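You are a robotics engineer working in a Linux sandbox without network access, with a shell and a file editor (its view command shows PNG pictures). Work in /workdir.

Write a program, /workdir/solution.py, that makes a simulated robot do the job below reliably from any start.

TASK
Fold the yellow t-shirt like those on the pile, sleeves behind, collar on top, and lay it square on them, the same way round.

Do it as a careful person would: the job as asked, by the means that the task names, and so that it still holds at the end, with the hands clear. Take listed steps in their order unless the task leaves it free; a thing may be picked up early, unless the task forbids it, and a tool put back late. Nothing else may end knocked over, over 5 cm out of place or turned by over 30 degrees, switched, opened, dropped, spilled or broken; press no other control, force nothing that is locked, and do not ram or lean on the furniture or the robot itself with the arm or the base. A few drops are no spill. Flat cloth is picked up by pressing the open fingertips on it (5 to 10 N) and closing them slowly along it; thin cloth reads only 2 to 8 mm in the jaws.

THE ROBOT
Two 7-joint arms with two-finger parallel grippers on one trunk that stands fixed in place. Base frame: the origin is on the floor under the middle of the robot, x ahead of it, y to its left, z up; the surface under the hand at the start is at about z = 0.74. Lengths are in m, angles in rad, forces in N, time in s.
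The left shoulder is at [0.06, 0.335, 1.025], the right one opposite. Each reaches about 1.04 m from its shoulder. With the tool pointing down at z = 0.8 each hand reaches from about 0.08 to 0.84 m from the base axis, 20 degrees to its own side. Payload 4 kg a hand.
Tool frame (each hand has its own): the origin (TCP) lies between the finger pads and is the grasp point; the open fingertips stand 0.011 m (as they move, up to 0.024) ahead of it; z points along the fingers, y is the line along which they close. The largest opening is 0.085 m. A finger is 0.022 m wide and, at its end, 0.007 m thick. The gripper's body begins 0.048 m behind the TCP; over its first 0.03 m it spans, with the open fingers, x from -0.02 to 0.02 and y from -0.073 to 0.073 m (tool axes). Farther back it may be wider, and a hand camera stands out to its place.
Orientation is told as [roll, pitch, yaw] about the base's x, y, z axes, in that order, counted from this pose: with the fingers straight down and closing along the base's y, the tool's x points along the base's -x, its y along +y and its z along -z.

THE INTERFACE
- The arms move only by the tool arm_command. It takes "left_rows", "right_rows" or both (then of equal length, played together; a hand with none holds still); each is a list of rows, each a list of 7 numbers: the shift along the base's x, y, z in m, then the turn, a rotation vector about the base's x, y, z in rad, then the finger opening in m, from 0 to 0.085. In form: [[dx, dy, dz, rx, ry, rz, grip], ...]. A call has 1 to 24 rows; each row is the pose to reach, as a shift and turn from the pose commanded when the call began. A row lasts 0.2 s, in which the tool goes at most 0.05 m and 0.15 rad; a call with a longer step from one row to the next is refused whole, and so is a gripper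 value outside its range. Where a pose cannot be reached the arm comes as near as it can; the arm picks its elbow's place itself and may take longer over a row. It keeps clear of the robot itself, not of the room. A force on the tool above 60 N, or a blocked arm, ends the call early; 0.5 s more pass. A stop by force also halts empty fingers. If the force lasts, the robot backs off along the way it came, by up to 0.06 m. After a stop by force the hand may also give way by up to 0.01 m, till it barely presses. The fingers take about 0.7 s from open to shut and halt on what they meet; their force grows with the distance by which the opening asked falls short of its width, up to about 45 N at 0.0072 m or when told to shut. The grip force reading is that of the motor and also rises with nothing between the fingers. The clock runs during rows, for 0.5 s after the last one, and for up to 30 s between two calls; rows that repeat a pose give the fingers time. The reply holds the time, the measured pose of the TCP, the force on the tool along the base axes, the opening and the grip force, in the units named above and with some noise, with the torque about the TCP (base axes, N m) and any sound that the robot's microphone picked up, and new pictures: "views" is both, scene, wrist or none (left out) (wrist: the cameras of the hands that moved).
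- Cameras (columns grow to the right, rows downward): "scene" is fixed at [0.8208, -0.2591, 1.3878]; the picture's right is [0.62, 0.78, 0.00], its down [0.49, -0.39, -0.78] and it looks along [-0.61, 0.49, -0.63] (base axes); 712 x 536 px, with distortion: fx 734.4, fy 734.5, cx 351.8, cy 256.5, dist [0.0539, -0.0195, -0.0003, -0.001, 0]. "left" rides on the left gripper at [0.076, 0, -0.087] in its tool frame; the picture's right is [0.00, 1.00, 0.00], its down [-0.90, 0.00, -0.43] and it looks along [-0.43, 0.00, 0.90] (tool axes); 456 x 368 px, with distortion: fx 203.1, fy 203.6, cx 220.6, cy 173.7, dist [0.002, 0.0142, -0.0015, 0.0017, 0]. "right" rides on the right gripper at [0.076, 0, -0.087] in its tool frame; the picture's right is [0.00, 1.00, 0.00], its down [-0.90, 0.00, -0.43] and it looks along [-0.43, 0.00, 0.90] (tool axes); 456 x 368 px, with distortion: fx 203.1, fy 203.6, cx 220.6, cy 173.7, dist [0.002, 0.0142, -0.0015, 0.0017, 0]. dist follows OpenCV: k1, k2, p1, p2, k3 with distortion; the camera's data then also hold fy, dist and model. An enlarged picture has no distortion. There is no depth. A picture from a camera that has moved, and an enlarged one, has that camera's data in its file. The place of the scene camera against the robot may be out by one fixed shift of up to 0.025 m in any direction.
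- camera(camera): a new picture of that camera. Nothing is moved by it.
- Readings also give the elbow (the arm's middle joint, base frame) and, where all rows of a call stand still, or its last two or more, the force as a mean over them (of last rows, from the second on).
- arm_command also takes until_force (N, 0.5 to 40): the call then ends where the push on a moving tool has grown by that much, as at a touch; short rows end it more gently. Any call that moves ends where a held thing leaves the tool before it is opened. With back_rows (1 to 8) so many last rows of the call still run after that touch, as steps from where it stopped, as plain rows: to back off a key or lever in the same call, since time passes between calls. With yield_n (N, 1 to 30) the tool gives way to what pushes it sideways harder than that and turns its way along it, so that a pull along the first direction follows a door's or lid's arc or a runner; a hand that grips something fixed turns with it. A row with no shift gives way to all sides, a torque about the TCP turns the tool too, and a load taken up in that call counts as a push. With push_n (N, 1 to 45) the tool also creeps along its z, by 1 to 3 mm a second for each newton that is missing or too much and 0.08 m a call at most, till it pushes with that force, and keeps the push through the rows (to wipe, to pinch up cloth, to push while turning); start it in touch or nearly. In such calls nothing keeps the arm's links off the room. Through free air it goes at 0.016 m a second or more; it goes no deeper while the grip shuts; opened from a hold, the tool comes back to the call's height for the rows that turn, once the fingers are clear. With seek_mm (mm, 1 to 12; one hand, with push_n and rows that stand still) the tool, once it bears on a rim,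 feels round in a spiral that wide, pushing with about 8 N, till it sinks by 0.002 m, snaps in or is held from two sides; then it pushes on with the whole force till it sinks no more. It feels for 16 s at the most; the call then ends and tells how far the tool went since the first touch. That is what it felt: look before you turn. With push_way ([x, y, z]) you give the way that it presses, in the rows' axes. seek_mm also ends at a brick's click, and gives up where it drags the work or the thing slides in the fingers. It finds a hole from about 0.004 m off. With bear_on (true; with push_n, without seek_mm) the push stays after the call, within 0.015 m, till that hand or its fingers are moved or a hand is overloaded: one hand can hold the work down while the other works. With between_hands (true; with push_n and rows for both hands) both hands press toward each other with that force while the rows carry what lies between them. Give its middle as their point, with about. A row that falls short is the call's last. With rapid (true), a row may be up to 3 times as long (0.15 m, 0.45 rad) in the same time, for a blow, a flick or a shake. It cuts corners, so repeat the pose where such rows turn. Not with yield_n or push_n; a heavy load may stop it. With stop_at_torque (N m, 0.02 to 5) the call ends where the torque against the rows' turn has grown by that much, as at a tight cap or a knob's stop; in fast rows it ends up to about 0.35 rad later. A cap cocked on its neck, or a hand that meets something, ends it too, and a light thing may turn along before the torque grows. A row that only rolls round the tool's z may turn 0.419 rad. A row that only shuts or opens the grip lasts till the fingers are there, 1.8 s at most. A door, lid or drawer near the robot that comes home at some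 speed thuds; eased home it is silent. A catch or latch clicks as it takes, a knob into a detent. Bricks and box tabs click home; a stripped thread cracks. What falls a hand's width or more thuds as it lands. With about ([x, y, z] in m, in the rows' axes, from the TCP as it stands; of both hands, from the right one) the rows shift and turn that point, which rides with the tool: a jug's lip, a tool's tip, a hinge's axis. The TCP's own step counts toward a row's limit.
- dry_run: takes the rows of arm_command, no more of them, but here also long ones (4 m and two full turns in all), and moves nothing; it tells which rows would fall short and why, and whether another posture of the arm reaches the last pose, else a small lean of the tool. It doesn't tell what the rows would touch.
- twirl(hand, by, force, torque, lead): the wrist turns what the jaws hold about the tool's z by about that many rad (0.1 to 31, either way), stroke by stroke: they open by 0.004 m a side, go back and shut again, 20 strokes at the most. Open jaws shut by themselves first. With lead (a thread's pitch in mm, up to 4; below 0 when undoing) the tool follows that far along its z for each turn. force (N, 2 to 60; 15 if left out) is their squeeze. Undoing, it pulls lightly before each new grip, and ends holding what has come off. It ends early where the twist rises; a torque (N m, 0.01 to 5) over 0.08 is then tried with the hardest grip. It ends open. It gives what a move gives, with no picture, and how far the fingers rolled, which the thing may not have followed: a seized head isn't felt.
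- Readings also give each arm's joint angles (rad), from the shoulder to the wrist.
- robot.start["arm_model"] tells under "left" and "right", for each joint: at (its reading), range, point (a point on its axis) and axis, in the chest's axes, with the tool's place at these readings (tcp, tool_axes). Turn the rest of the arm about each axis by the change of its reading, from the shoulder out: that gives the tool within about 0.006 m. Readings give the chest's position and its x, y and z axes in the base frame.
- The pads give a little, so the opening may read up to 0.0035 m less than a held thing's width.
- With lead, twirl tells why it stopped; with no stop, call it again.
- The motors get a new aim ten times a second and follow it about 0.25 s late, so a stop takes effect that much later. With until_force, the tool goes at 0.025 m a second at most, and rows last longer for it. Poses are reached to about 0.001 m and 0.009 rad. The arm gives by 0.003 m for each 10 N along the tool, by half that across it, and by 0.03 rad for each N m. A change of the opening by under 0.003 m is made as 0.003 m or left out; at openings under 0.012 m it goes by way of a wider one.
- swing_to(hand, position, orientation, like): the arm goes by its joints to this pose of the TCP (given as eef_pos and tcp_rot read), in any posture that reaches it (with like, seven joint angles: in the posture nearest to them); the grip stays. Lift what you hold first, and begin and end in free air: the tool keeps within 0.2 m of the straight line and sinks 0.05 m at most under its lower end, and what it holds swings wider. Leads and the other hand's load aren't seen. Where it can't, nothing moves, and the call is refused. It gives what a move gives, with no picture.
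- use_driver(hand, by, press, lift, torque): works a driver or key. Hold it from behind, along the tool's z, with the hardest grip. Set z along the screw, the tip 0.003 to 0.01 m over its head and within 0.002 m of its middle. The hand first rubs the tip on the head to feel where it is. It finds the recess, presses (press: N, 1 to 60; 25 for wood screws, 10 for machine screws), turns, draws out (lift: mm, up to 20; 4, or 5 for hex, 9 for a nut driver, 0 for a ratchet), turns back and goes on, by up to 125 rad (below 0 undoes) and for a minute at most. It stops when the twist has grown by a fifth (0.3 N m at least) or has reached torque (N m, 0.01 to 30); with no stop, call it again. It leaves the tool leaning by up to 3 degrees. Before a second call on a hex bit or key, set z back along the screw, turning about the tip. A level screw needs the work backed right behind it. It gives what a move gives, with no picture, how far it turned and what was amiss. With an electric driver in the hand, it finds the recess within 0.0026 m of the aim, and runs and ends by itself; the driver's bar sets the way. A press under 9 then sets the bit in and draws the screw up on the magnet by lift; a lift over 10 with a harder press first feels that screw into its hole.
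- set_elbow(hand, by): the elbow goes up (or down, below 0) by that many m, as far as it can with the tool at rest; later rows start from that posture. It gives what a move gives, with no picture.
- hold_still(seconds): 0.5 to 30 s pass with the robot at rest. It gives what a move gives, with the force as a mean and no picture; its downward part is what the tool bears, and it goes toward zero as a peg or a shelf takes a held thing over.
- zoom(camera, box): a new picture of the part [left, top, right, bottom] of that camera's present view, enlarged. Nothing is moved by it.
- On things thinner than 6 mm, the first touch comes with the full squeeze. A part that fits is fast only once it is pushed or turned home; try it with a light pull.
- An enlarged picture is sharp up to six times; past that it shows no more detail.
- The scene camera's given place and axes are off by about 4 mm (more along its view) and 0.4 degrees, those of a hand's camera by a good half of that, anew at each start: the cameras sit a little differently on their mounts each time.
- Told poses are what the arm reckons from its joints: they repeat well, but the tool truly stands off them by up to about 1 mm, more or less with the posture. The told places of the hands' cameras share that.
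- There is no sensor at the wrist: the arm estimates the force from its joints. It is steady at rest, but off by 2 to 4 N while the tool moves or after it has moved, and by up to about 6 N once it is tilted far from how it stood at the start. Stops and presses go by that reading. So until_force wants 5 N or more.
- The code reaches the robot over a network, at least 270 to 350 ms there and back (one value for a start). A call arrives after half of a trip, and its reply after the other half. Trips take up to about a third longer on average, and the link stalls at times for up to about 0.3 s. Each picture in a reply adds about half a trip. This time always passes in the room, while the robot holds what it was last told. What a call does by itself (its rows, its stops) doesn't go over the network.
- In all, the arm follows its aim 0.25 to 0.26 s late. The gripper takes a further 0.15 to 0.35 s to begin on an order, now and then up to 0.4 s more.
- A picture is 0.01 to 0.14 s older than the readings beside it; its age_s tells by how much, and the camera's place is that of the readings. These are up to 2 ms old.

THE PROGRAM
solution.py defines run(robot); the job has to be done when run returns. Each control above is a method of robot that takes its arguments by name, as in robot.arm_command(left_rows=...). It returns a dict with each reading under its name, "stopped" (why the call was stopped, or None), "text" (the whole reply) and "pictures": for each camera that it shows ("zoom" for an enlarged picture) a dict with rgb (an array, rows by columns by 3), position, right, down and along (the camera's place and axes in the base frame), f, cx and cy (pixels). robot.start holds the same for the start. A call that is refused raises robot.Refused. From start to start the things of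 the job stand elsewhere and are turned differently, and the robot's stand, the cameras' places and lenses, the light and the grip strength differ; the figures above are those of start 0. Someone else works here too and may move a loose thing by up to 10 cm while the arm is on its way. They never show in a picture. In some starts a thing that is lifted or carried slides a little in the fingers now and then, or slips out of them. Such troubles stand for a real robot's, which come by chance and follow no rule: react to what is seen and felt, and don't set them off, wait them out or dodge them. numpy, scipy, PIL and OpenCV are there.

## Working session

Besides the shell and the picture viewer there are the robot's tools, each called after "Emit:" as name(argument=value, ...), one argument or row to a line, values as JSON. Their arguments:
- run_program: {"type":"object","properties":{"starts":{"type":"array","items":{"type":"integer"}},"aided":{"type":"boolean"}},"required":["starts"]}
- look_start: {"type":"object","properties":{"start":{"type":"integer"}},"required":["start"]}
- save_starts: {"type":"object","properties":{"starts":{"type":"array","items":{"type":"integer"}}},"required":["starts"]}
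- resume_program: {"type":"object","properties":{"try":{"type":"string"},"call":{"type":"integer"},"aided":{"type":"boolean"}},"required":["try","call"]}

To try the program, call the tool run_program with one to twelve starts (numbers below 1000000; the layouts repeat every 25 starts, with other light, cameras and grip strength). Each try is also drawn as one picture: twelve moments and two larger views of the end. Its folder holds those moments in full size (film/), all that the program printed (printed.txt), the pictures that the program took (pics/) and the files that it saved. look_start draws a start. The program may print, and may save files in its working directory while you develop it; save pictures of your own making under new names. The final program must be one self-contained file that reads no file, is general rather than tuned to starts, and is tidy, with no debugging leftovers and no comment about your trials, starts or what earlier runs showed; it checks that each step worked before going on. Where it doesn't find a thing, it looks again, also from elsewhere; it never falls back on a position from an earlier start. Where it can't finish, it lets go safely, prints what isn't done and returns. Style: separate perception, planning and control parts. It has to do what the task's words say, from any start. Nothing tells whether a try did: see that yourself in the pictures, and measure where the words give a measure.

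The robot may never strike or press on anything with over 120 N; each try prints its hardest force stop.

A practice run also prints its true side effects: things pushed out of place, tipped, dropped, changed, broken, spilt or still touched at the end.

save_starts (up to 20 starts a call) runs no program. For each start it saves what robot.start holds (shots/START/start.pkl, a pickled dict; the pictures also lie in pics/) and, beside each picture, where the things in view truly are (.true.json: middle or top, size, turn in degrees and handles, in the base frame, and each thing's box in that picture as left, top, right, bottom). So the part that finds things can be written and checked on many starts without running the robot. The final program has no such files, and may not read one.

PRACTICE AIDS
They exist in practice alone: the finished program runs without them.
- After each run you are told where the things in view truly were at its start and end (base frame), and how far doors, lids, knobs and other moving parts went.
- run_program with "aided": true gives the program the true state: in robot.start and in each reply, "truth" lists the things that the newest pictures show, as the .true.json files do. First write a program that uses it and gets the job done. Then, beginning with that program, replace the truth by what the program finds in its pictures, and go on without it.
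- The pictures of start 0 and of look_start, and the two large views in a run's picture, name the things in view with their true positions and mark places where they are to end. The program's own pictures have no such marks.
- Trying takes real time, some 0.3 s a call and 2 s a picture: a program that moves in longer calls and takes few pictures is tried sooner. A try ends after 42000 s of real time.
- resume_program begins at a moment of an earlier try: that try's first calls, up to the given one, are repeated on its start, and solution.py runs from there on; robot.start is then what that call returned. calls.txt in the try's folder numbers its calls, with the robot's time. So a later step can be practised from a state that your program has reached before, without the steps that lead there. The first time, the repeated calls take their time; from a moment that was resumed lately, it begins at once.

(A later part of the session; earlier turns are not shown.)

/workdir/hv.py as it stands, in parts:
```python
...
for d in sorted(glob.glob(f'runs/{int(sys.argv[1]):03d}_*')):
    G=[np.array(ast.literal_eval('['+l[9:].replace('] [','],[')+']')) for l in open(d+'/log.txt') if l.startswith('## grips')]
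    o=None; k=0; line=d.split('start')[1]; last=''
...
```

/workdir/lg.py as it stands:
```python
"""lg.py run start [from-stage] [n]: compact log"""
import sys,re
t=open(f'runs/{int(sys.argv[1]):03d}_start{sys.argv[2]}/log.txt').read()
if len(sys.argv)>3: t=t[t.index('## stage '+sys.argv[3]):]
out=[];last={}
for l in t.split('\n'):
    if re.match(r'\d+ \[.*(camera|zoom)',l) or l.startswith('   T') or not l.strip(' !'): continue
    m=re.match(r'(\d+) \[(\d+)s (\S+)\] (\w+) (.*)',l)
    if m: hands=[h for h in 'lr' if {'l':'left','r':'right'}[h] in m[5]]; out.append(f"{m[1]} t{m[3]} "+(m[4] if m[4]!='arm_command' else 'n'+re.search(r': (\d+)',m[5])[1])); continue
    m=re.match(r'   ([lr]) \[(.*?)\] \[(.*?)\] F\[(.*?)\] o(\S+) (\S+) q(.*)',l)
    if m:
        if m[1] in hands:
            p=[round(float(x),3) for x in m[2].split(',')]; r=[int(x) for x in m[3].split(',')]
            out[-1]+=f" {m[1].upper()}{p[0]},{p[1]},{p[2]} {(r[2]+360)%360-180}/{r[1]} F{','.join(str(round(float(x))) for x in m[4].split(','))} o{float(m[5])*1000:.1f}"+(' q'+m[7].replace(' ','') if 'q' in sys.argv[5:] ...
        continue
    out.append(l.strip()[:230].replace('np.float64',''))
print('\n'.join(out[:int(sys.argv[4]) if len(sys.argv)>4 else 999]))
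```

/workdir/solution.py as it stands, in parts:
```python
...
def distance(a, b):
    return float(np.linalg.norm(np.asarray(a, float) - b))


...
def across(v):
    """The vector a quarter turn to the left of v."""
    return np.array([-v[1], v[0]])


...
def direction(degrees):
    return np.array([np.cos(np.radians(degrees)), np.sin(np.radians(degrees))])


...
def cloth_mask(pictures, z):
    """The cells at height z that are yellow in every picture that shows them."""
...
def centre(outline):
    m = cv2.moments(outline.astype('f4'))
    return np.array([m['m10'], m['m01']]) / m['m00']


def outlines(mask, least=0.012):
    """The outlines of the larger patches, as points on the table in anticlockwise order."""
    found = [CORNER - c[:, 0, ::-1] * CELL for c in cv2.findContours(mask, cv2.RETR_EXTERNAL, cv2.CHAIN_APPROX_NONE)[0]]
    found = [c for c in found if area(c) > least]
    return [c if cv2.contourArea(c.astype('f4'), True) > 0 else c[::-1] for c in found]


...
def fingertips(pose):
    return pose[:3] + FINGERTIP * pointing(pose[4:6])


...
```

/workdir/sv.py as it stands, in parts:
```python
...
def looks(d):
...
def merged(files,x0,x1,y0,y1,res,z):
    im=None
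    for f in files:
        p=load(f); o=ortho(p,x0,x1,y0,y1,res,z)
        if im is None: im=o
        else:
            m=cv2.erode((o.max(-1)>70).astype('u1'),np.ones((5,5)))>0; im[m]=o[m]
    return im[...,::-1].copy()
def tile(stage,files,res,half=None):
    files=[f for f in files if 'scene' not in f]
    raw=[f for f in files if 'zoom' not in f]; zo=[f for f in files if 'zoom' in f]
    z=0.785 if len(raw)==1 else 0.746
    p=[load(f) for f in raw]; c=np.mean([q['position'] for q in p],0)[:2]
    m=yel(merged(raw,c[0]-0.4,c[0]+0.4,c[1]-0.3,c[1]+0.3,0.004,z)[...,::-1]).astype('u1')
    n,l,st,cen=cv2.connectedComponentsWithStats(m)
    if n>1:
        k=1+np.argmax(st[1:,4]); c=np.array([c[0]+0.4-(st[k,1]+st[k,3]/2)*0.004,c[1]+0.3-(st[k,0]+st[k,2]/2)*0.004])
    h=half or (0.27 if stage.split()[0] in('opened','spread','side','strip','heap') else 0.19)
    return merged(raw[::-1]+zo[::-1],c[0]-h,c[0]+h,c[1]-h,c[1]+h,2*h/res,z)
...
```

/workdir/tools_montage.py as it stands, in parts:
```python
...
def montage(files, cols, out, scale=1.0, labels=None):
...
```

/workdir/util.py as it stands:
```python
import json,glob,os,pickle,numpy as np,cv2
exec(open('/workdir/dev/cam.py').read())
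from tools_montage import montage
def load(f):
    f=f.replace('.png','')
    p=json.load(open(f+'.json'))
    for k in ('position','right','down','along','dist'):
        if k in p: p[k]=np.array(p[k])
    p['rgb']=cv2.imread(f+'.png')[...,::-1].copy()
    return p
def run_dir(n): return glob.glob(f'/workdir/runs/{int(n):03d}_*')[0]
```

View /workdir/tmp/a.png

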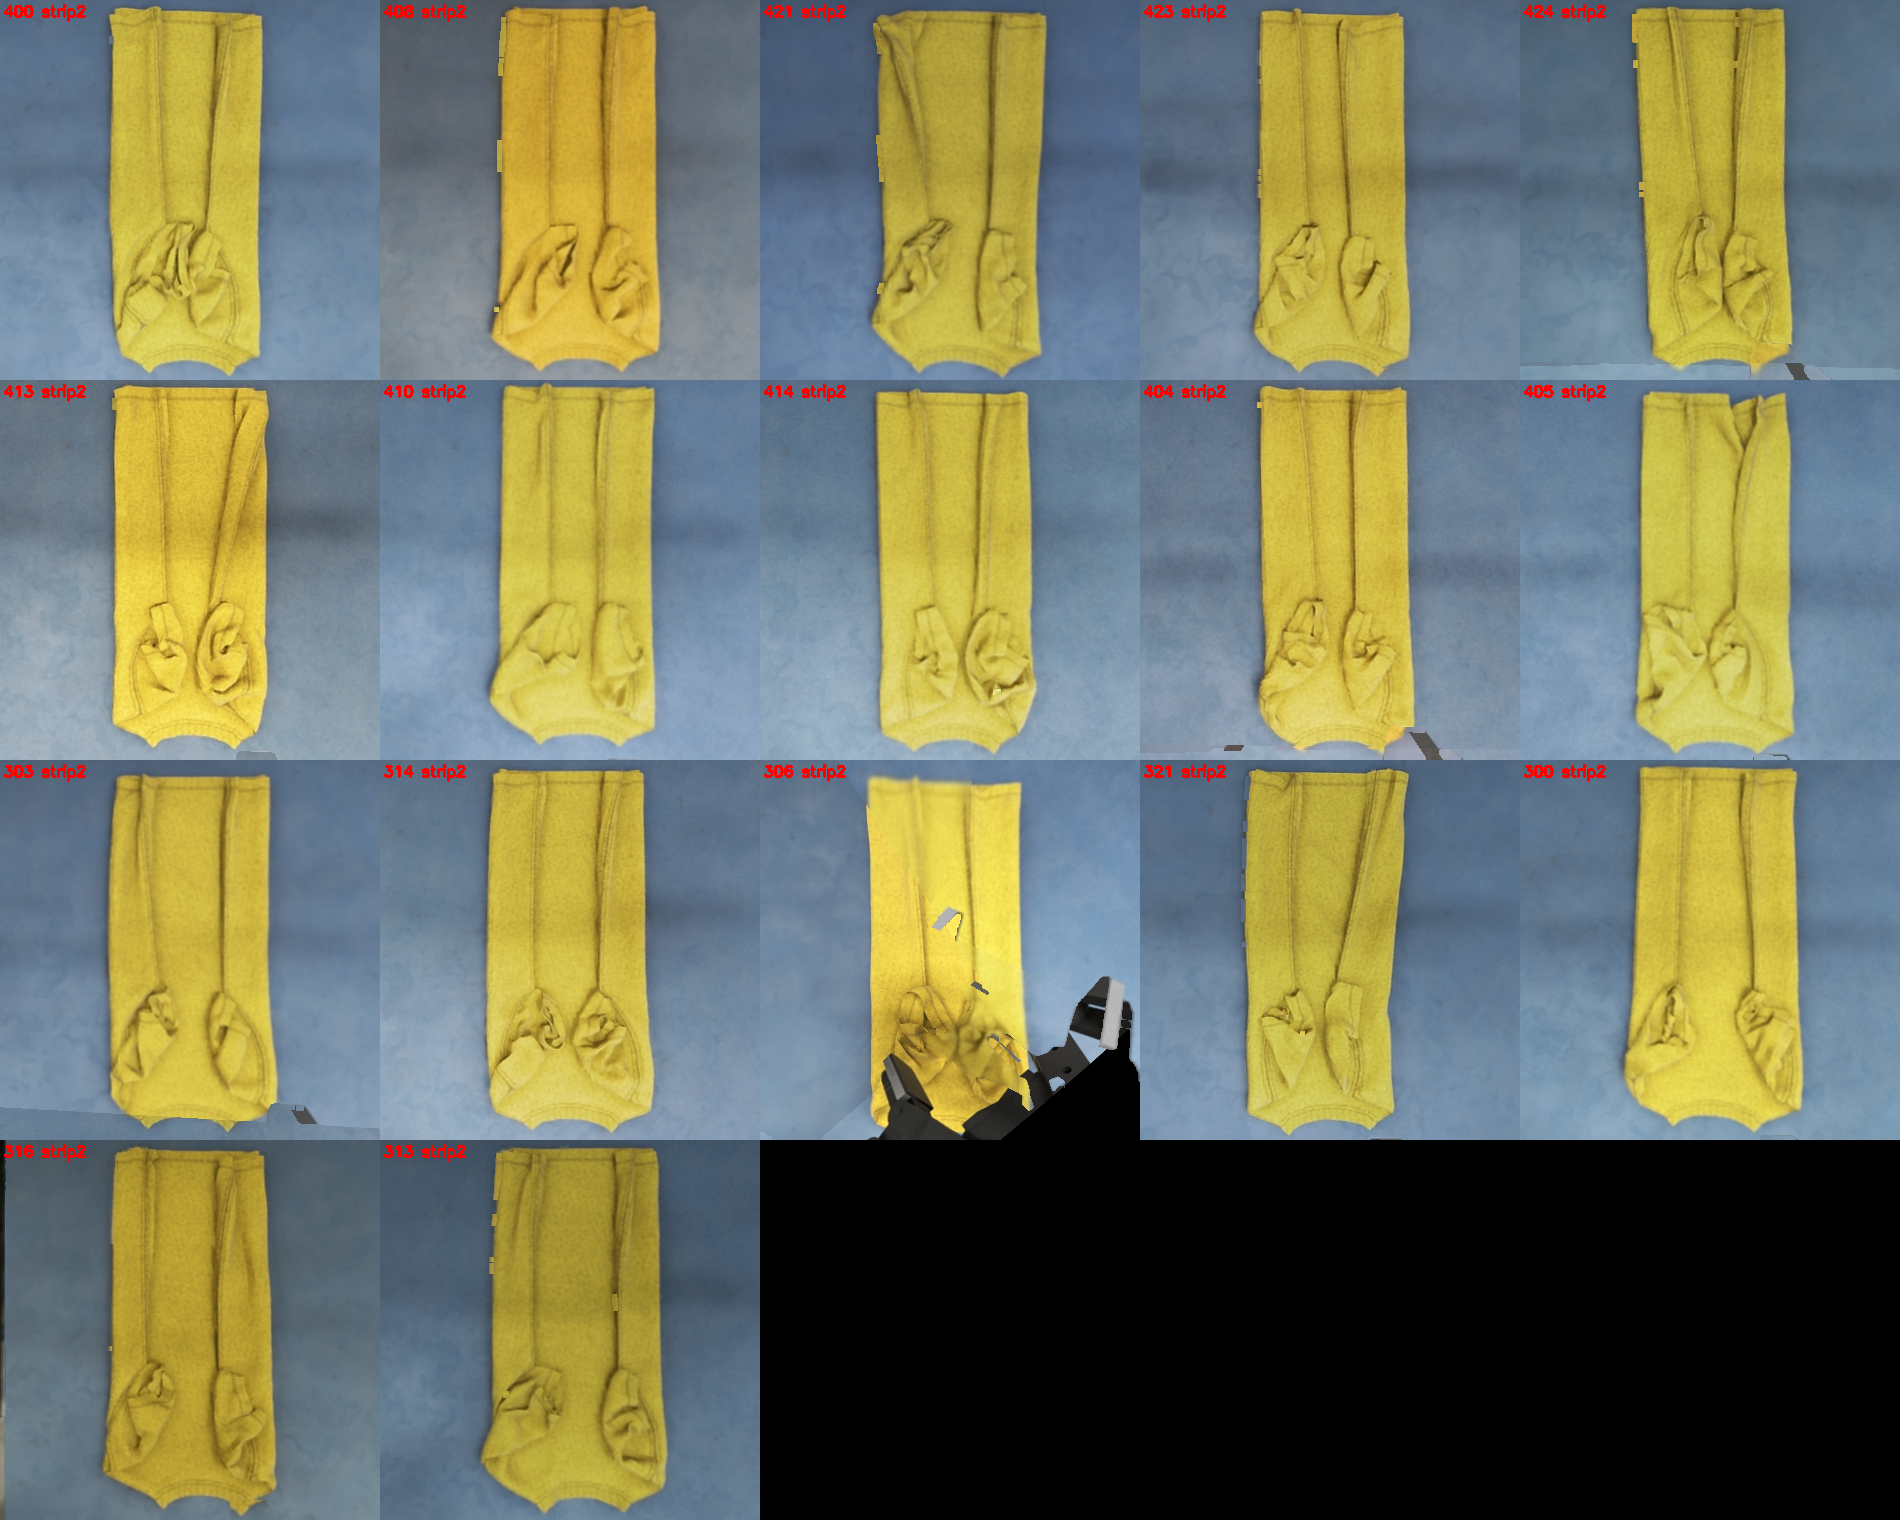

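```bash
cd /workdir; for s in 424 404 414 400 423; do echo == $s; python lg.py 019 $s strip2 16 | cut -c1-210 | sed '/stage folded/,$d'; done; for s in 303 314; do echo == $s;  python lg.py 017 $s strip2 16 | cut -c1-210| sed '/stage folded/,$d'; done
```

```text
== 424
## stage strip2
89 t194.2 n9 L0.598,0.168,1.239 0/18 F1,-2,1 o85.1 R0.598,-0.172,1.239 0/18 F-1,1,-1 o85.1
## stage hover
## grips [0.446, 0.071, 0.763, 91.996, -0.0, 0.0, 0.04] [0.452, -0.093, 0.763, -88.004, 0.0, -0.0, 0.04]
94 t200.4 n12 L0.446,0.07,0.865 92/0 F0,-2,0 o40.3 R0.452,-0.093,0.863 -88/0 F2,-1,2 o39.9
## moved 0 1001
## moved 0 1004
97 t203.3 n5 L0.447,0.072,0.766 92/0 F1,-2,8 o40.9 R0.453,-0.093,0.766 -88/0 F0,0,7 o40.3
## press {'left': 8.3, 'right': 5.4}
98 t204.9 n1 L0.449,0.071,0.768 92/0 F2,-1,9 o2.1 R0.454,-0.093,0.768 -88/0 F1,-2,9 o3.2
99 t208.9 n14 L0.87,0.087,0.777 90/-9 F0,0,2 o1.8 R0.877,-0.078,0.779 -86/-8 F-1,0,1 o3.2
100 t212.0 n10 L0.918,0.089,0.885 88/-12 F-1,-1,0 o34.7 R0.924,-0.078,0.885 -84/-10 F1,1,0 o35.3
== 404
## stage strip2
89 t197.2 n9 L0.597,0.177,1.239 0/18 F1,-1,-1 o85.3 R0.597,-0.165,1.239 0/18 F-1,0,-2 o85.3
## stage hover
## grips [0.448, 0.07, 0.763, 92.724, -0.0, 0.0, 0.04] [0.46, -0.093, 0.763, -87.276, 0.0, -0.0, 0.04]
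94 t202.9 n12 L0.448,0.071,0.863 93/0 F2,-2,0 o39.7 R0.46,-0.093,0.862 -87/0 F-1,0,-1 o39.9
## moved 0 997
## moved 0 1009
97 t205.9 n5 L0.448,0.07,0.765 93/0 F2,-1,1 o39.7 R0.461,-0.092,0.766 -87/0 F0,-2,7 o40.3
## press {'left': 1.3, 'right': 8.2}
98 t207.0 n1 L0.449,0.07,0.764 93/0 F2,-1,6 o40.3 R0.462,-0.092,0.765 -88/0 F0,-2,10 o41.2
## press {'left': 6.2, 'right': 10.5}
99 t212.8 n1 L0.451,0.069,0.766 93/0 F3,0,10 o2.3 R0.464,-0.09,0.767 -87/0 F2,0,13 o6.1
100 t216.6 n14 L0.867,0.091,0.78 90/-10 F0,-1,1 o2.3 R0.874,-0.074,0.778 -85/-8 F-3,1,1 o4.4
101 t220.2 n10 L0.914,0.094,0.884 89/-12 F0,0,0 o35.3 R0.919,-0.073,0.883 -83/-10 F-1,1,-1 o35.3
== 414
## stage strip2
## unwind right [0.789, 1.127, -0.565, 2.016, 1.834, 1.791, -2.957]
88 t196.6 n9 R0.462,-0.055,0.968 35/30 F0,1,1 o39.7
89 t202.9 swing_to R0.465,-0.052,0.999 35/15 F-1,0,0 o39.7
90 t205.7 n6 L0.522,0.176,1.241 0/12 F-3,0,0 o84.9 R0.523,-0.166,1.24 0/12 F0,0,1 o85.3
## stage hover
## grips [0.37, 0.08, 0.763, 90.61, -0.0, 0.0, 0.04] [0.376, -0.083, 0.763, -88.816, 0.0, -0.0, 0.04]
95 t211.2 n12 L0.37,0.081,0.862 91/0 F-2,-1,1 o40.3 R0.376,-0.084,0.862 -89/0 F-1,0,1 o40.9
## moved 0 1015
## moved 0 1015
98 t214.1 n5 L0.371,0.08,0.766 91/0 F-1,0,9 o40.9 R0.376,-0.083,0.766 -89/0 F-2,0,5 o40.9
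## press {'left': 8.3, 'right': 4.2}
99 t215.7 n1 L0.373,0.079,0.767 91/0 F1,-2,10 o3.1 R0.378,-0.082,0.767 -88/-1 F0,2,11 o3.1
100 t219.4 n14 L0.795,0.09,0.782 90/-5 F-2,0,1 o2.8 R0.799,-0.075,0.782 -88/-5 F0,-1,4 o3.1
101 t223.0 n10 L0.841,0.091,0.888 88/-8 F-1,-1,-1 o34.7 R0.845,-0.075,0.889 -87/-8 F2,0,1 o35.3
== 400
## stage strip2
## unwind right [0.846, 1.1, -0.494, 2.002, 1.815, 1.719, -2.953]
87 t193.9 n9 R0.462,-0.044,0.968 36/30 F1,-3,0 o40.3
88 t198.2 swing_to R0.466,-0.041,1.0 36/15 F2,-1,-1 o40.3
89 t201.0 n6 L0.528,0.187,1.24 0/12 F-1,0,1 o85.1 R0.529,-0.153,1.24 0/12 F0,-1,-1 o85.1
## stage hover
## grips [0.376, 0.09, 0.763, 90.903, -0.0, 0.0, 0.04] [0.374, -0.068, 0.763, -89.097, 0.0, -0.0, 0.04]
94 t207.2 n12 L0.376,0.089,0.862 91/0 F0,0,1 o39.9 R0.374,-0.068,0.862 -89/0 F1,-1,0 o40.3
## moved 0 1015
## moved 0 1015
97 t210.3 n5 L0.376,0.09,0.766 91/0 F0,0,7 o39.9 R0.374,-0.067,0.766 -89/0 F0,0,5 o40.3
## press {'left': 5.8, 'right': 5.5}
98 t212.0 n1 L0.379,0.09,0.768 91/0 F0,0,8 o2.1 R0.376,-0.066,0.768 -89/0 F2,0,10 o2.8
99 t215.7 n14 L0.804,0.098,0.782 90/-6 F-2,1,-1 o2.1 R0.806,-0.062,0.783 -88/-6 F-1,-2,3 o2.8
100 t218.7 n10 L0.85,0.099,0.889 89/-8 F-2,0,0 o35.3 R0.852,-0.062,0.888 -87/-9 F2,-3,0 o34.7
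== 423
## stage strip2
## unwind right [0.803, 1.112, -0.531, 2.014, 1.819, 1.759, -2.962]
87 t193.4 n9 R0.462,-0.058,0.967 35/30 F1,1,0 o39.6
88 t198.0 swing_to R0.466,-0.056,0.999 34/15 F0,1,-2 o39.6
89 t200.8 n6 L0.525,0.176,1.241 0/12 F-1,-1,2 o84.7 R0.525,-0.166,1.239 0/12 F1,-1,-1 o84.7
## stage hover
## grips [0.38, 0.075, 0.763, 90.884, -0.0, 0.0, 0.04] [0.376, -0.087, 0.763, -88.301, 0.0, -0.0, 0.04]
94 t206.9 n12 L0.38,0.074,0.863 91/0 F-1,0,1 o40.5 R0.377,-0.087,0.863 -89/0 F0,0,-1 o40.7
## moved 0 1015
## moved 0 1001
97 t209.7 n5 L0.38,0.074,0.764 91/0 F-1,0,6 o40.7 R0.377,-0.087,0.766 -88/0 F0,-1,5 o40.7
## press {'left': 5.0, 'right': 5.9}
98 t211.3 n1 L0.382,0.073,0.766 91/0 F2,0,9 o2.4 R0.379,-0.086,0.768 -88/-1 F2,0,8 o4.0
99 t215.0 n14 L0.802,0.087,0.783 90/-6 F-1,-1,2 o2.4 R0.805,-0.073,0.782 -87/-5 F-1,0,1 o3.5
100 t217.8 n10 L0.847,0.09,0.888 89/-8 F-1,0,-2 o35.6 R0.851,-0.073,0.888 -86/-8 F1,1,-1 o34.8
== 303
## stage strip2
85 t190.5 n10 L0.52,-0.018,1.239 1/20 F0,-2,-1 o85.2 R0.521,-0.36,1.24 0/12 F0,-2,1 o85.2
## stage hover
## grips [0.38, -0.112, 0.763, 75.613, 0.0, 0.0, 0.04] [0.376, -0.276, 0.763, -89.473, 0.0, -0.0, 0.04]
90 t196.4 n12 L0.379,-0.112,0.863 76/1 F0,-3,0 o40.4 R0.376,-0.276,0.863 -90/0 F1,-1,0 o40.8
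## moved 0 1020
## moved 0 1015
93 t199.3 n5 L0.381,-0.112,0.766 76/0 F-1,-2,5 o40.4 R0.377,-0.276,0.765 -90/0 F0,-1,5 o40.8
## press {'left': 4.5, 'right': 4.9}
94 t201.1 n1 L0.381,-0.114,0.767 75/-1 F0,-2,7 o2.9 R0.379,-0.276,0.767 -90/0 F3,0,7 o2.3
95 t204.9 n14 L0.793,-0.103,0.779 73/-9 F1,-3,1 o2.3 R0.799,-0.269,0.782 -89/-1 F-2,0,-1 o2.3
96 t207.9 n10 L0.841,-0.102,0.886 72/-11 F-1,-4,0 o35.2 R0.845,-0.27,0.891 -89/-2 F1,-1,0 o35.2
== 314
## stage strip2
## unwind right [0.808, 1.171, -0.414, 2.239, 2.452, 1.611, -3.016]
87 t184.1 n10 R0.461,-0.336,0.961 0/29 F2,-1,-2 o40.8
! stops so far: 1
88 t189.0 swing_to R0.465,-0.335,0.999 0/15 F-1,-1,-2 o40.8
! stops so far: 1
89 t193.4 n12 L0.52,0.178,1.239 0/12 F-1,1,0 o85.2 R0.518,-0.162,1.24 0/12 F1,-2,-3 o85.2
! stops so far: 1
## stage hover
## grips [0.374, 0.082, 0.763, 91.085, -0.0, 0.0, 0.04] [0.374, -0.082, 0.763, -88.809, 0.0, -0.0, 0.04]
94 t199.3 n12 L0.372,0.082,0.864 91/0 F0,1,0 o40.0 R0.374,-0.083,0.864 -89/0 F3,0,1 o40.4
! stops so far: 1
## moved 0 1015
## moved 0 1007
97 t202.0 n5 L0.375,0.081,0.765 92/0 F0,1,5 o40.4 R0.375,-0.082,0.765 -89/0 F2,-2,6 o40.8
! stops so far: 1
```

```bash
cd /workdir; cat > hf.py <<'E'
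"""half fold: hover pictures with the grips drawn"""
from sv import *
import solution as S, sys, ast
ims=[];lab=[]
for a in sys.argv[1:]:
    d=glob.glob(f'runs/*_start{a}')[-1]
    L=looks(d); k=max(i for i,l in enumerate(L) if l[0]=='strip2')
    raw=[load(f) for f in L[k][1] if 'zoom' not in f and 'scene' not in f]
    c=np.mean([q['position'] for q in raw],0)[:2]
    o=min(S.outlines(S.cloth_mask(raw,.745)),key=lambda o:S.distance(S.centre(o),c))
    t=open(d+'/log.txt').read(); t=t[t.rindex('## stage strip2'):]
    l=next(l for l in t.split('\n') if l.startswith('## grips')); G=np.array(ast.literal_eval('['+l[9:].replace('] [','],[')+']'))
    m=G[:,:2].mean(0)+[.07,0]; h=.14; px=420; r=2*h/px
    im=merged(L[k][1][:2][::-1]+L[k][1][2:][::-1],m[0]-h,m[0]+h,m[1]-h,m[1]+h,r,.746)
    P=lambda p:(int((m[1]+h-p[1])/r),int((m[0]+h-p[0])/r))
    for p in o[::3]: cv2.circle(im,P(p),1,(255,0,0),-1)
    for g in G:
        w=S.direction(g[3]); n=S.across(w)
        for s in(-1,1): cv2.line(im,P(g[:2]+s*n*g[6]/2-w*.011),P(g[:2]+s*n*g[6]/2+w*.011),(0,0,255),2)
    ims.append(im); lab.append(a)
montage(ims,4,'tmp/a.png',1.0,lab)
E
python hf.py 424 404 414 400 423 421 413 408 410 303 314 321
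```

```text
(no output)
```

View /workdir/tmp/a.png

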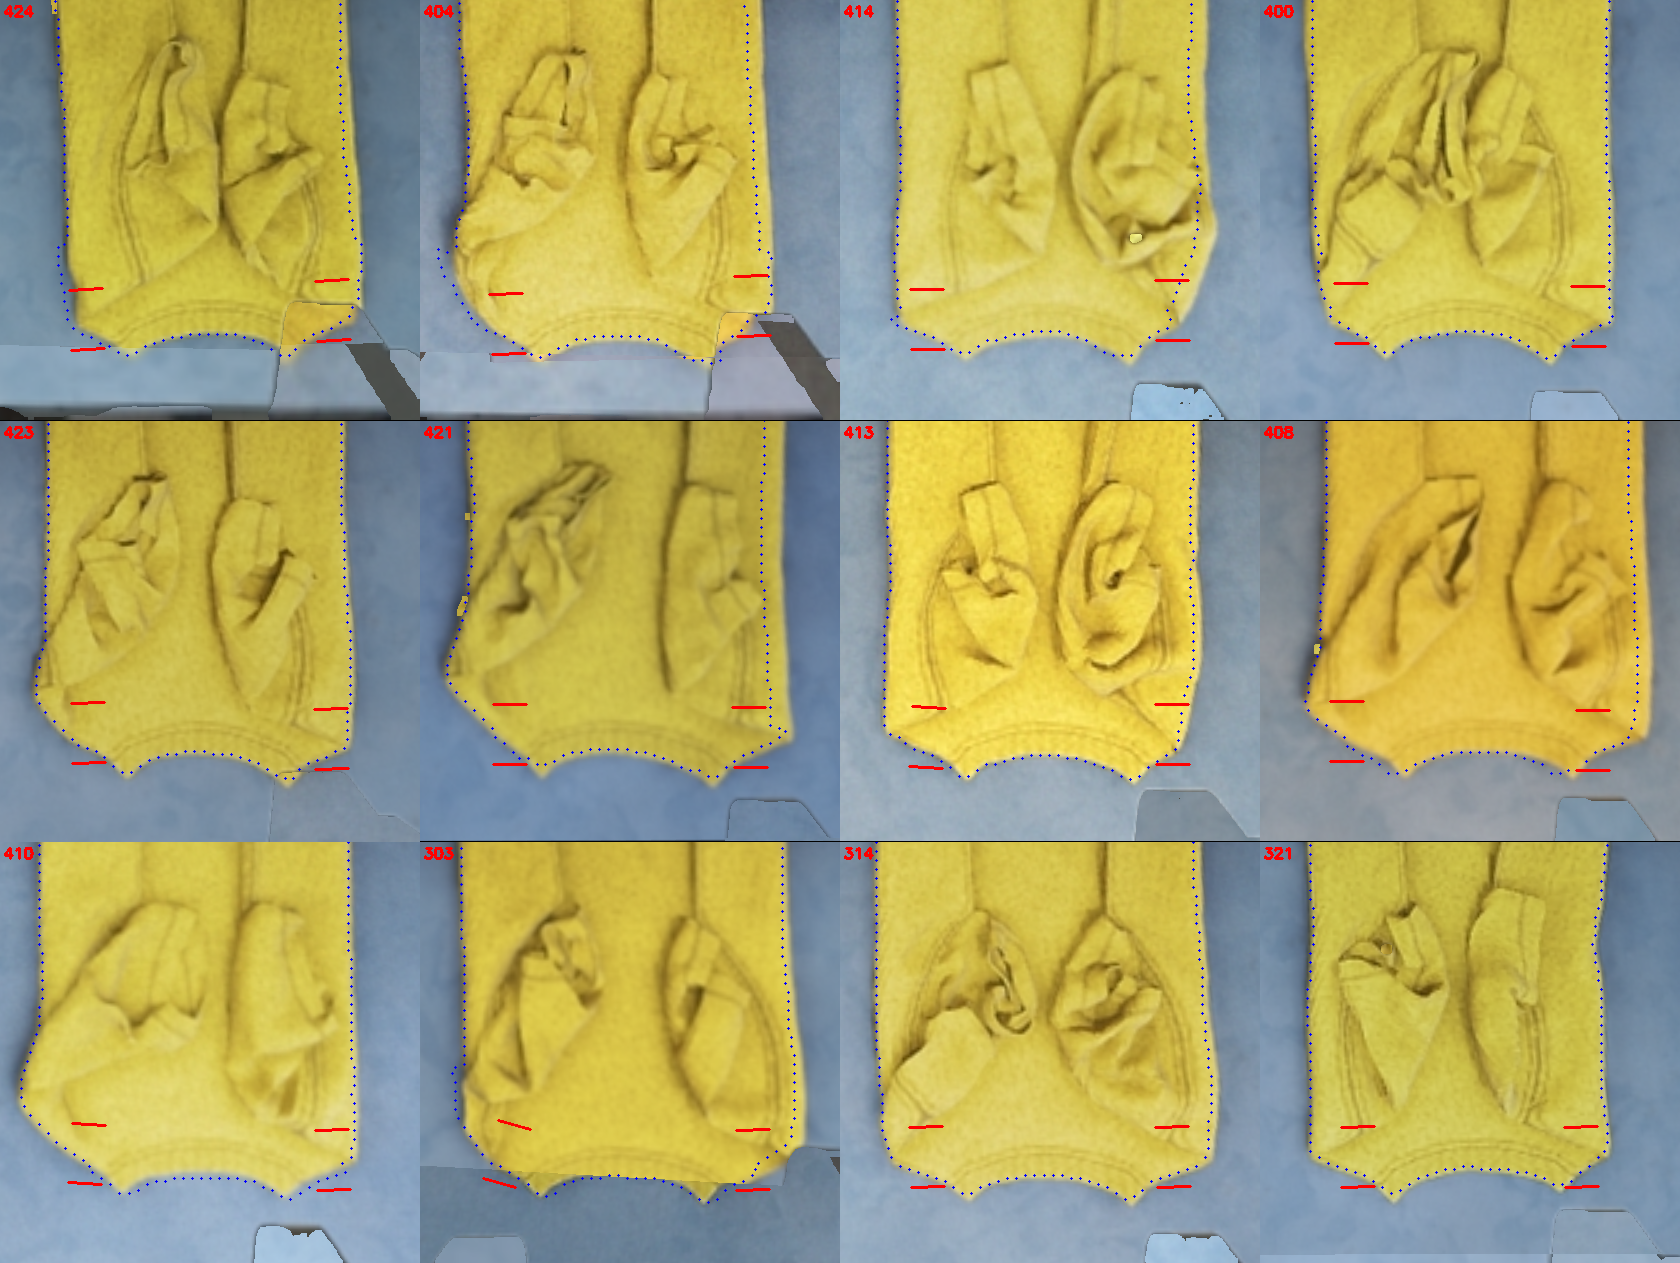

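```bash
cd /workdir; for r in 008 009 010 011 012 013 014 015; do d=$(ls -d runs/${r}_* | head -1); echo "== $r $(ls -d runs/${r}_* | wc -l)"; grep -n -i "sleeve\|shoulder\b" $d/solution.py | grep -v SHOULDER | cut -c1-200 | head -8; done
```

```text
== 008 12
== 009 12
494:        sleeve = tip(shirt.outline[u < 0.23], unit(side * F.left - bias * F.axis), 0.012)
496:        return sleeve, corner
515:            sleeve, corner = self.side_points(shirt, side, bias)
518:                A.move({other: holding(other, shirt.frame.point(0.06, -side * 0.12), 0.90, bearing(other, sleeve), 35, 0.035)})
519:                self.fold_over(shirt, side, {same: (corner, bearing(same, corner), 0.035), other: (sleeve, bearing(other, sleeve), 0.035)}, [[same], [other]])
523:                self.fold_over(shirt, side, {same: (sleeve, -side * 90, 0.035)})
== 010 6
478:            sleeve, corner = F.point(0.14, side * 0.23), F.point(0.465, side * 0.16)
481:                g = {same: pinching(same, corner, TABLE_Z, bearing(same, corner), 0, 0.035), other: pinching(other, sleeve, TABLE_Z, bearing(other, sleeve), tilt, 0.035)}
== 011 12
574:            sleeve = F.point(0.075, side * 0.155) if seam else tip(shirt.outline[u < 0.23], side * F.left, 0.010)
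576:            A.move({other: holding(other, F.point(0.08, -side * 0.14), 0.90, bearing(other, sleeve), 39, opening)})
577:            self.fold_over(F, side, {same: (corner, bearing(same, corner), 0, opening, 0.101), other: (sleeve, bearing(other, sleeve), 39, opening, 0.104)}, release, [[same], [other]])
== 012 1
573:            sleeve = F.point(0.075, side * 0.155) if seam else tip(shirt.outline[u < 0.23], side * F.left, 0.010)
575:            A.move({other: holding(other, F.point(0.08, -side * 0.14), 0.90, bearing(other, sleeve), 39, opening)})
576:            self.fold_over(F, side, {same: (corner, bearing(same, corner), 0, opening, 0.101), other: (sleeve, bearing(other, sleeve), 39, opening, 0.104)}, release, [[same], [other]])
664:    print(label, 'neck', t['neck'], 'sleeves', *(np.round((np.array(c) - t['neck']) * 100).astype(int).tolist() for c in t['own_corners'][2:]), 'top', t['top_z'])
== 013 12
631:            sleeve = tip(shirt.outline[u < 0.23], side * F.left, 0.010)
634:                sleeve = F.point(0.115, side * min(reach, edge - 0.012))
636:            A.move({other: holding(other, F.point(0.13, -side * 0.12), 0.92, bearing(other, sleeve), 27, 0.022)})
637:            self.fold_over(F, side, {same: (corner, 0, 0.022, 0.103), other: (sleeve, 39, 0.022, 0.104)}, [[same], [other]])
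730:#        sleeve  half fold (turn, inset, opening, v)  sweep z  carry (out, opening)
== 014 7
631:            sleeve = tip(shirt.outline[u < 0.23], side * F.left, 0.010)
634:                sleeve = F.point(0.115, side * min(reach, edge - 0.012))
636:            A.move({other: holding(other, F.point(0.13, -side * 0.12), 0.92, bearing(other, sleeve), 27, 0.022)})
637:            self.fold_over(F, side, {same: (corner, 0, 0.022, 0.103), other: (sleeve, 39, 0.022, 0.104)}, [[same], [other]])
730:#        sleeve  half fold (turn, inset, opening, v)  sweep z  carry (out, opening)
== 015 12
638:            sleeve = tip(shirt.outline[u < 0.23], side * F.left, 0.010)
641:                sleeve = F.point(0.115, side * min(reach, edge - 0.012))
643:            A.move({other: holding(other, F.point(0.13, -side * 0.12), 0.92, bearing(other, sleeve), 27, 0.022)})
644:            self.fold_over(F, side, {same: (corner, 0, 0.022, 0.103), other: (sleeve, 39, 0.022, 0.104)}, [[same], [other]])
737:#        sleeve  half fold (turn, inset, opening, v)  sweep z  carry (out, opening)
```

```bash
cd /workdir; cat > sf.py <<'E'
"""side fold: the sleeve end of the flat shirt with the grips drawn, and the strip after it"""
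from sv import *
import solution as S, sys, ast
ims=[];lab=[]
for a in sys.argv[1:]:
    d=glob.glob(f'runs/*_start{a}')[-1]
    L=looks(d); k=max(i for i,l in enumerate(L[:[l[0] for l in L].index('side')]) if l[0]=='spread')
    t=open(d+'/log.txt').read(); t=t[t[:t.index('## stage side')].rindex('## stage spread'):]
    G=[np.array(ast.literal_eval('['+l[9:].replace('] [','],[')+']'))[-1] for l in t.split('\n') if l.startswith('## grips')][:2]
    m=np.mean([S.fingertips(g)[:2] for g in G],0); r=0.001
    for kk in (k,[l[0] for l in L].index('strip')):
        F=L[kk][1][:4]
        im=merged(F[:2][::-1]+F[2:][::-1],m[0]-.17,m[0]+.11,m[1]-(.26 if kk==k else .14),m[1]+(.26 if kk==k else .14),r,.746)
        P=lambda p:(int((m[1]+.26-p[1])/r),int((m[0]+.11-p[0])/r))
        if kk==k:
          for g in G:
            w=S.direction(g[3]); n=S.across(w); c=S.fingertips(g)[:2]
            for s in(-1,1): cv2.line(im,P(c+s*n*g[6]/2-w*.008),P(c+s*n*g[6]/2+w*.008),(0,0,255),2)
          first=im
    ims.append(np.hstack([first[:279],im[:279]])[:,:798]); lab.append(a)
montage(ims,2,'tmp/a.png',1.0,lab)
E
python sf.py 424 404 414 400 423 421 413 408 410 405
```

```text
(no output)
```

View /workdir/tmp/a.png

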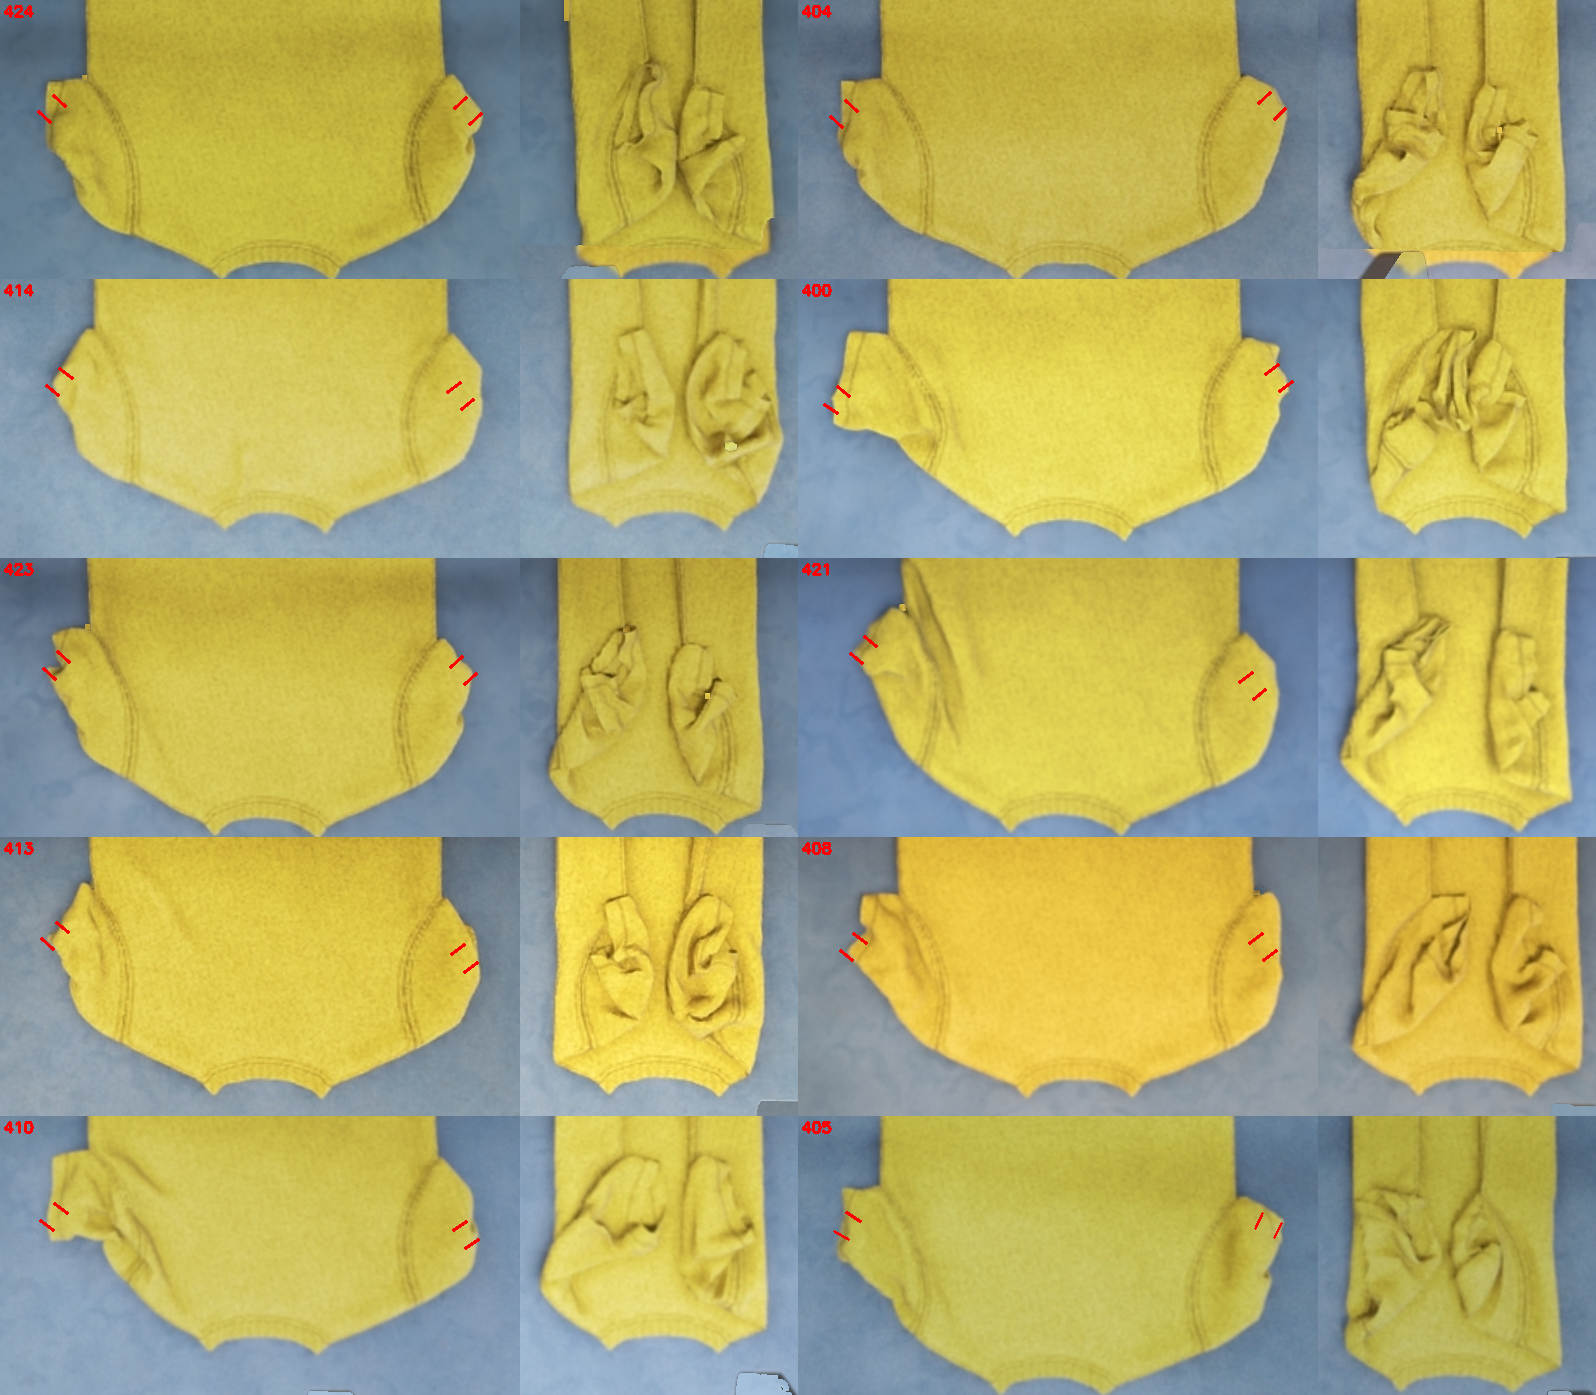

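```bash
cd /workdir; for r in 013 015; do d=$(ls -d runs/${r}_* | head -1); sed -n '/^#        sleeve/,/^def /p' $d/solution.py | head -24; grep -n -B3 -A6 "edge - 0.012" $d/solution.py | cut -c1-170; done; d=$(ls -d runs/011_* | head -1); grep -n -i -A14 "^PLAN\|^VAR" $d/solution.py | head -30
```

```text
#        sleeve  half fold (turn, inset, opening, v)  sweep z  carry (out, opening)
H1, H2, H3, H0 = (90, 0.012, 0.04, 0.083), (70, 0.005, 0.035, 0.083), (90, 0.003, 0.028, 0.075), (-35, 0.016, 0.035, 0.083)
PLAN = {0: (0.18, H1, 0, (0.012, 0.06)), 24: (0.18, H2, 0, (-0.006, 0.045)), 23: (0.18, H3, 0.762, (0.012, 0.06)), 5: (0.18, H0, 0.762, (0.004, 0.05)),
        8: (0.195, H1, 0.762, (-0.006, 0.045)), 21: (0.195, H2, 0, (0.012, 0.06)), 10: (0.195, H3, 0, (0.004, 0.05)), 16: (0.195, H0, 0.755, (-0.006, 0.045)),
        3: (0, H1, 0, (0.004, 0.05)), 13: (0, H2, 0.755, (0.004, 0.05)), 6: (0, H3, 0, (-0.006, 0.045)), 19: (0, H0, 0.768, (0.012, 0.06))}

def run(robot):
631-            sleeve = tip(shirt.outline[u < 0.23], side * F.left, 0.010)
632-            if reach:
633-                edge = (side * v)[abs(u - 0.115) < 0.008].max()
634:                sleeve = F.point(0.115, side * min(reach, edge - 0.012))
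635-            corner = shirt.outline[np.argmax(u + side * v)] - 0.014 * F.axis - 0.008 * side * F.left
636-            A.move({other: holding(other, F.point(0.13, -side * 0.12), 0.92, bearing(other, sleeve), 27, 0.022)})
637-            self.fold_over(F, side, {same: (corner, 0, 0.022, 0.103), other: (sleeve, 39, 0.022, 0.104)}, [[same], [other]])
638-            A.move({other: holding(other, F.point(0.12, -side * 0.2), 0.95, 0, 20, 0.05)})
639-            A.unwind(other)
640-        return self.look('strip')
#        sleeve  half fold (turn, inset, opening, v)  sweep z  carry (out, opening)
H1, H2, H3, H0 = (90, 0.012, 0.04, 0.083), (70, 0.005, 0.035, 0.083), (90, 0.003, 0.028, 0.075), (-35, 0.016, 0.035, 0.083)
PLAN = {0: (0.18, H1, 0, (0.012, 0.06)), 24: (0.18, H2, 0, (-0.006, 0.045)), 23: (0.18, H3, 0.762, (0.012, 0.06)), 5: (0.18, H0, 0.762, (0.004, 0.05)),
        8: (0.195, H1, 0.762, (-0.006, 0.045)), 21: (0.195, H2, 0, (0.012, 0.06)), 10: (0.195, H3, 0, (0.004, 0.05)), 16: (0.195, H0, 0.755, (-0.006, 0.045)),
        3: (0, H1, 0, (0.004, 0.05)), 13: (0, H2, 0.755, (0.004, 0.05)), 6: (0, H3, 0, (-0.006, 0.045)), 19: (0, H0, 0.768, (0.012, 0.06))}

def run(robot):
638-            sleeve = tip(shirt.outline[u < 0.23], side * F.left, 0.010)
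639-            if reach:
640-                edge = (side * v)[abs(u - 0.115) < 0.008].max()
641:                sleeve = F.point(0.115, side * min(reach, edge - 0.012))
642-            corner = shirt.outline[np.argmax(u + side * v)] - 0.014 * F.axis - 0.008 * side * F.left
643-            A.move({other: holding(other, F.point(0.13, -side * 0.12), 0.92, bearing(other, sleeve), 27, 0.022)})
644-            self.fold_over(F, side, {same: (corner, 0, 0.022, 0.103), other: (sleeve, 39, 0.022, 0.104)}, [[same], [other]])
645-            A.move({other: holding(other, F.point(0.12, -side * 0.2), 0.95, 0, 20, 0.05)})
646-            A.unwind(other)
647-        return self.look('strip')
652:PLAN = {0: (.035, 'plain', 0, .012), 24: (.035, 'iron', 0, .012), 23: (.035, 'sweep', 0, .012),
653-        3: (.035, 'plain', 0, .028), 16: (.035, 'iron', 0, .028), 13: (.035, 'sweep', 0, .028),
654-        10: (.022, 'plain', 0, .012), 5: (.022, 'iron', 0, .012), 6: (.022, 'sweep', 0, .028),
655-        8: (.028, 'plain', 1, .012), 18: (.028, 'iron', 1, .028), 21: (.028, 'sweep', 1, .012)}
656-
657-def run(robot):
658-    sid = IDS[min(IDS, key=lambda k: distance(k, robot.shirt()['centre'][:2]))][0]
659-    opening, release, seam, inset = PLAN[sid]
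660-    J = Job(robot); A = J.arms
661-    J.survey()
662-    outline = J.look('heap', spread=0.14)
663-    for angle in (-33, 0, 0):
664-        J.open_out(outline, angle)
665-        outline = J.look('opened', [J.near_x + 0.2, J.y])
666-        edges = straight_edges(outline)
```

```bash
cd /workdir; cat > sh.py <<'E'
"""shoulder end of strips: sh.py run:start ..."""
from sv import *
import solution as S, sys
ims=[];lab=[]
for a in sys.argv[1:]:
    r,s=a.split(':'); d=f'runs/{int(r):03d}_start{s}'
    L=[l for l in looks(d) if l[0]=='strip']
    if not L: continue
    F=[f for f in L[-1][1] if 'scene' not in f][:4]
    raw=[load(f) for f in F if 'zoom' not in f]; c=np.mean([q['position'] for q in raw],0)[:2]
    o=min(S.outlines(S.cloth_mask(raw,.745)),key=lambda o:S.distance(S.centre(o),c))
    x=o[:,0].min(); y=np.median(o[o[:,0]<x+.2,1]); y=(o[o[:,0]<x+.2,1].max()+o[o[:,0]<x+.2,1].min())/2
    ims.append(merged(F[:2][::-1]+F[2:][::-1],x-.02,x+.26,y-.14,y+.14,.001,.746)[:279,:279]); lab.append(a)
montage(ims,6,'tmp/a.png',1.0,lab)
E
ls -d runs/011* runs/013* runs/015* | tr '\n' ' '; python sh.py 15:200 15:224 15:223 15:205 15:208 15:210 15:216 15:203 15:213 15:206 15:219 $(for d in runs/011_*; do echo 11:${d#*start}; done)
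```

```text
runs/011_start100 runs/011_start103 runs/011_start105 runs/011_start106 runs/011_start108 runs/011_start110 runs/011_start113 runs/011_start116 runs/011_start118 runs/011_start121 runs/011_start123 runs/011_start124 runs/013_start0 runs/013_start10 runs/013_start13 runs/013_start16 runs/013_start19 runs/013_start21 runs/013_start23 runs/013_start24 runs/013_start3 runs/013_start5 runs/013_start6 runs/013_start8 runs/015_start200 runs/015_start203 runs/015_start205 runs/015_start206 runs/015_start208 runs/015_start210 runs/015_start213 runs/015_start216 runs/015_start219 runs/015_start221 runs/015_start223 runs/015_start224 
```

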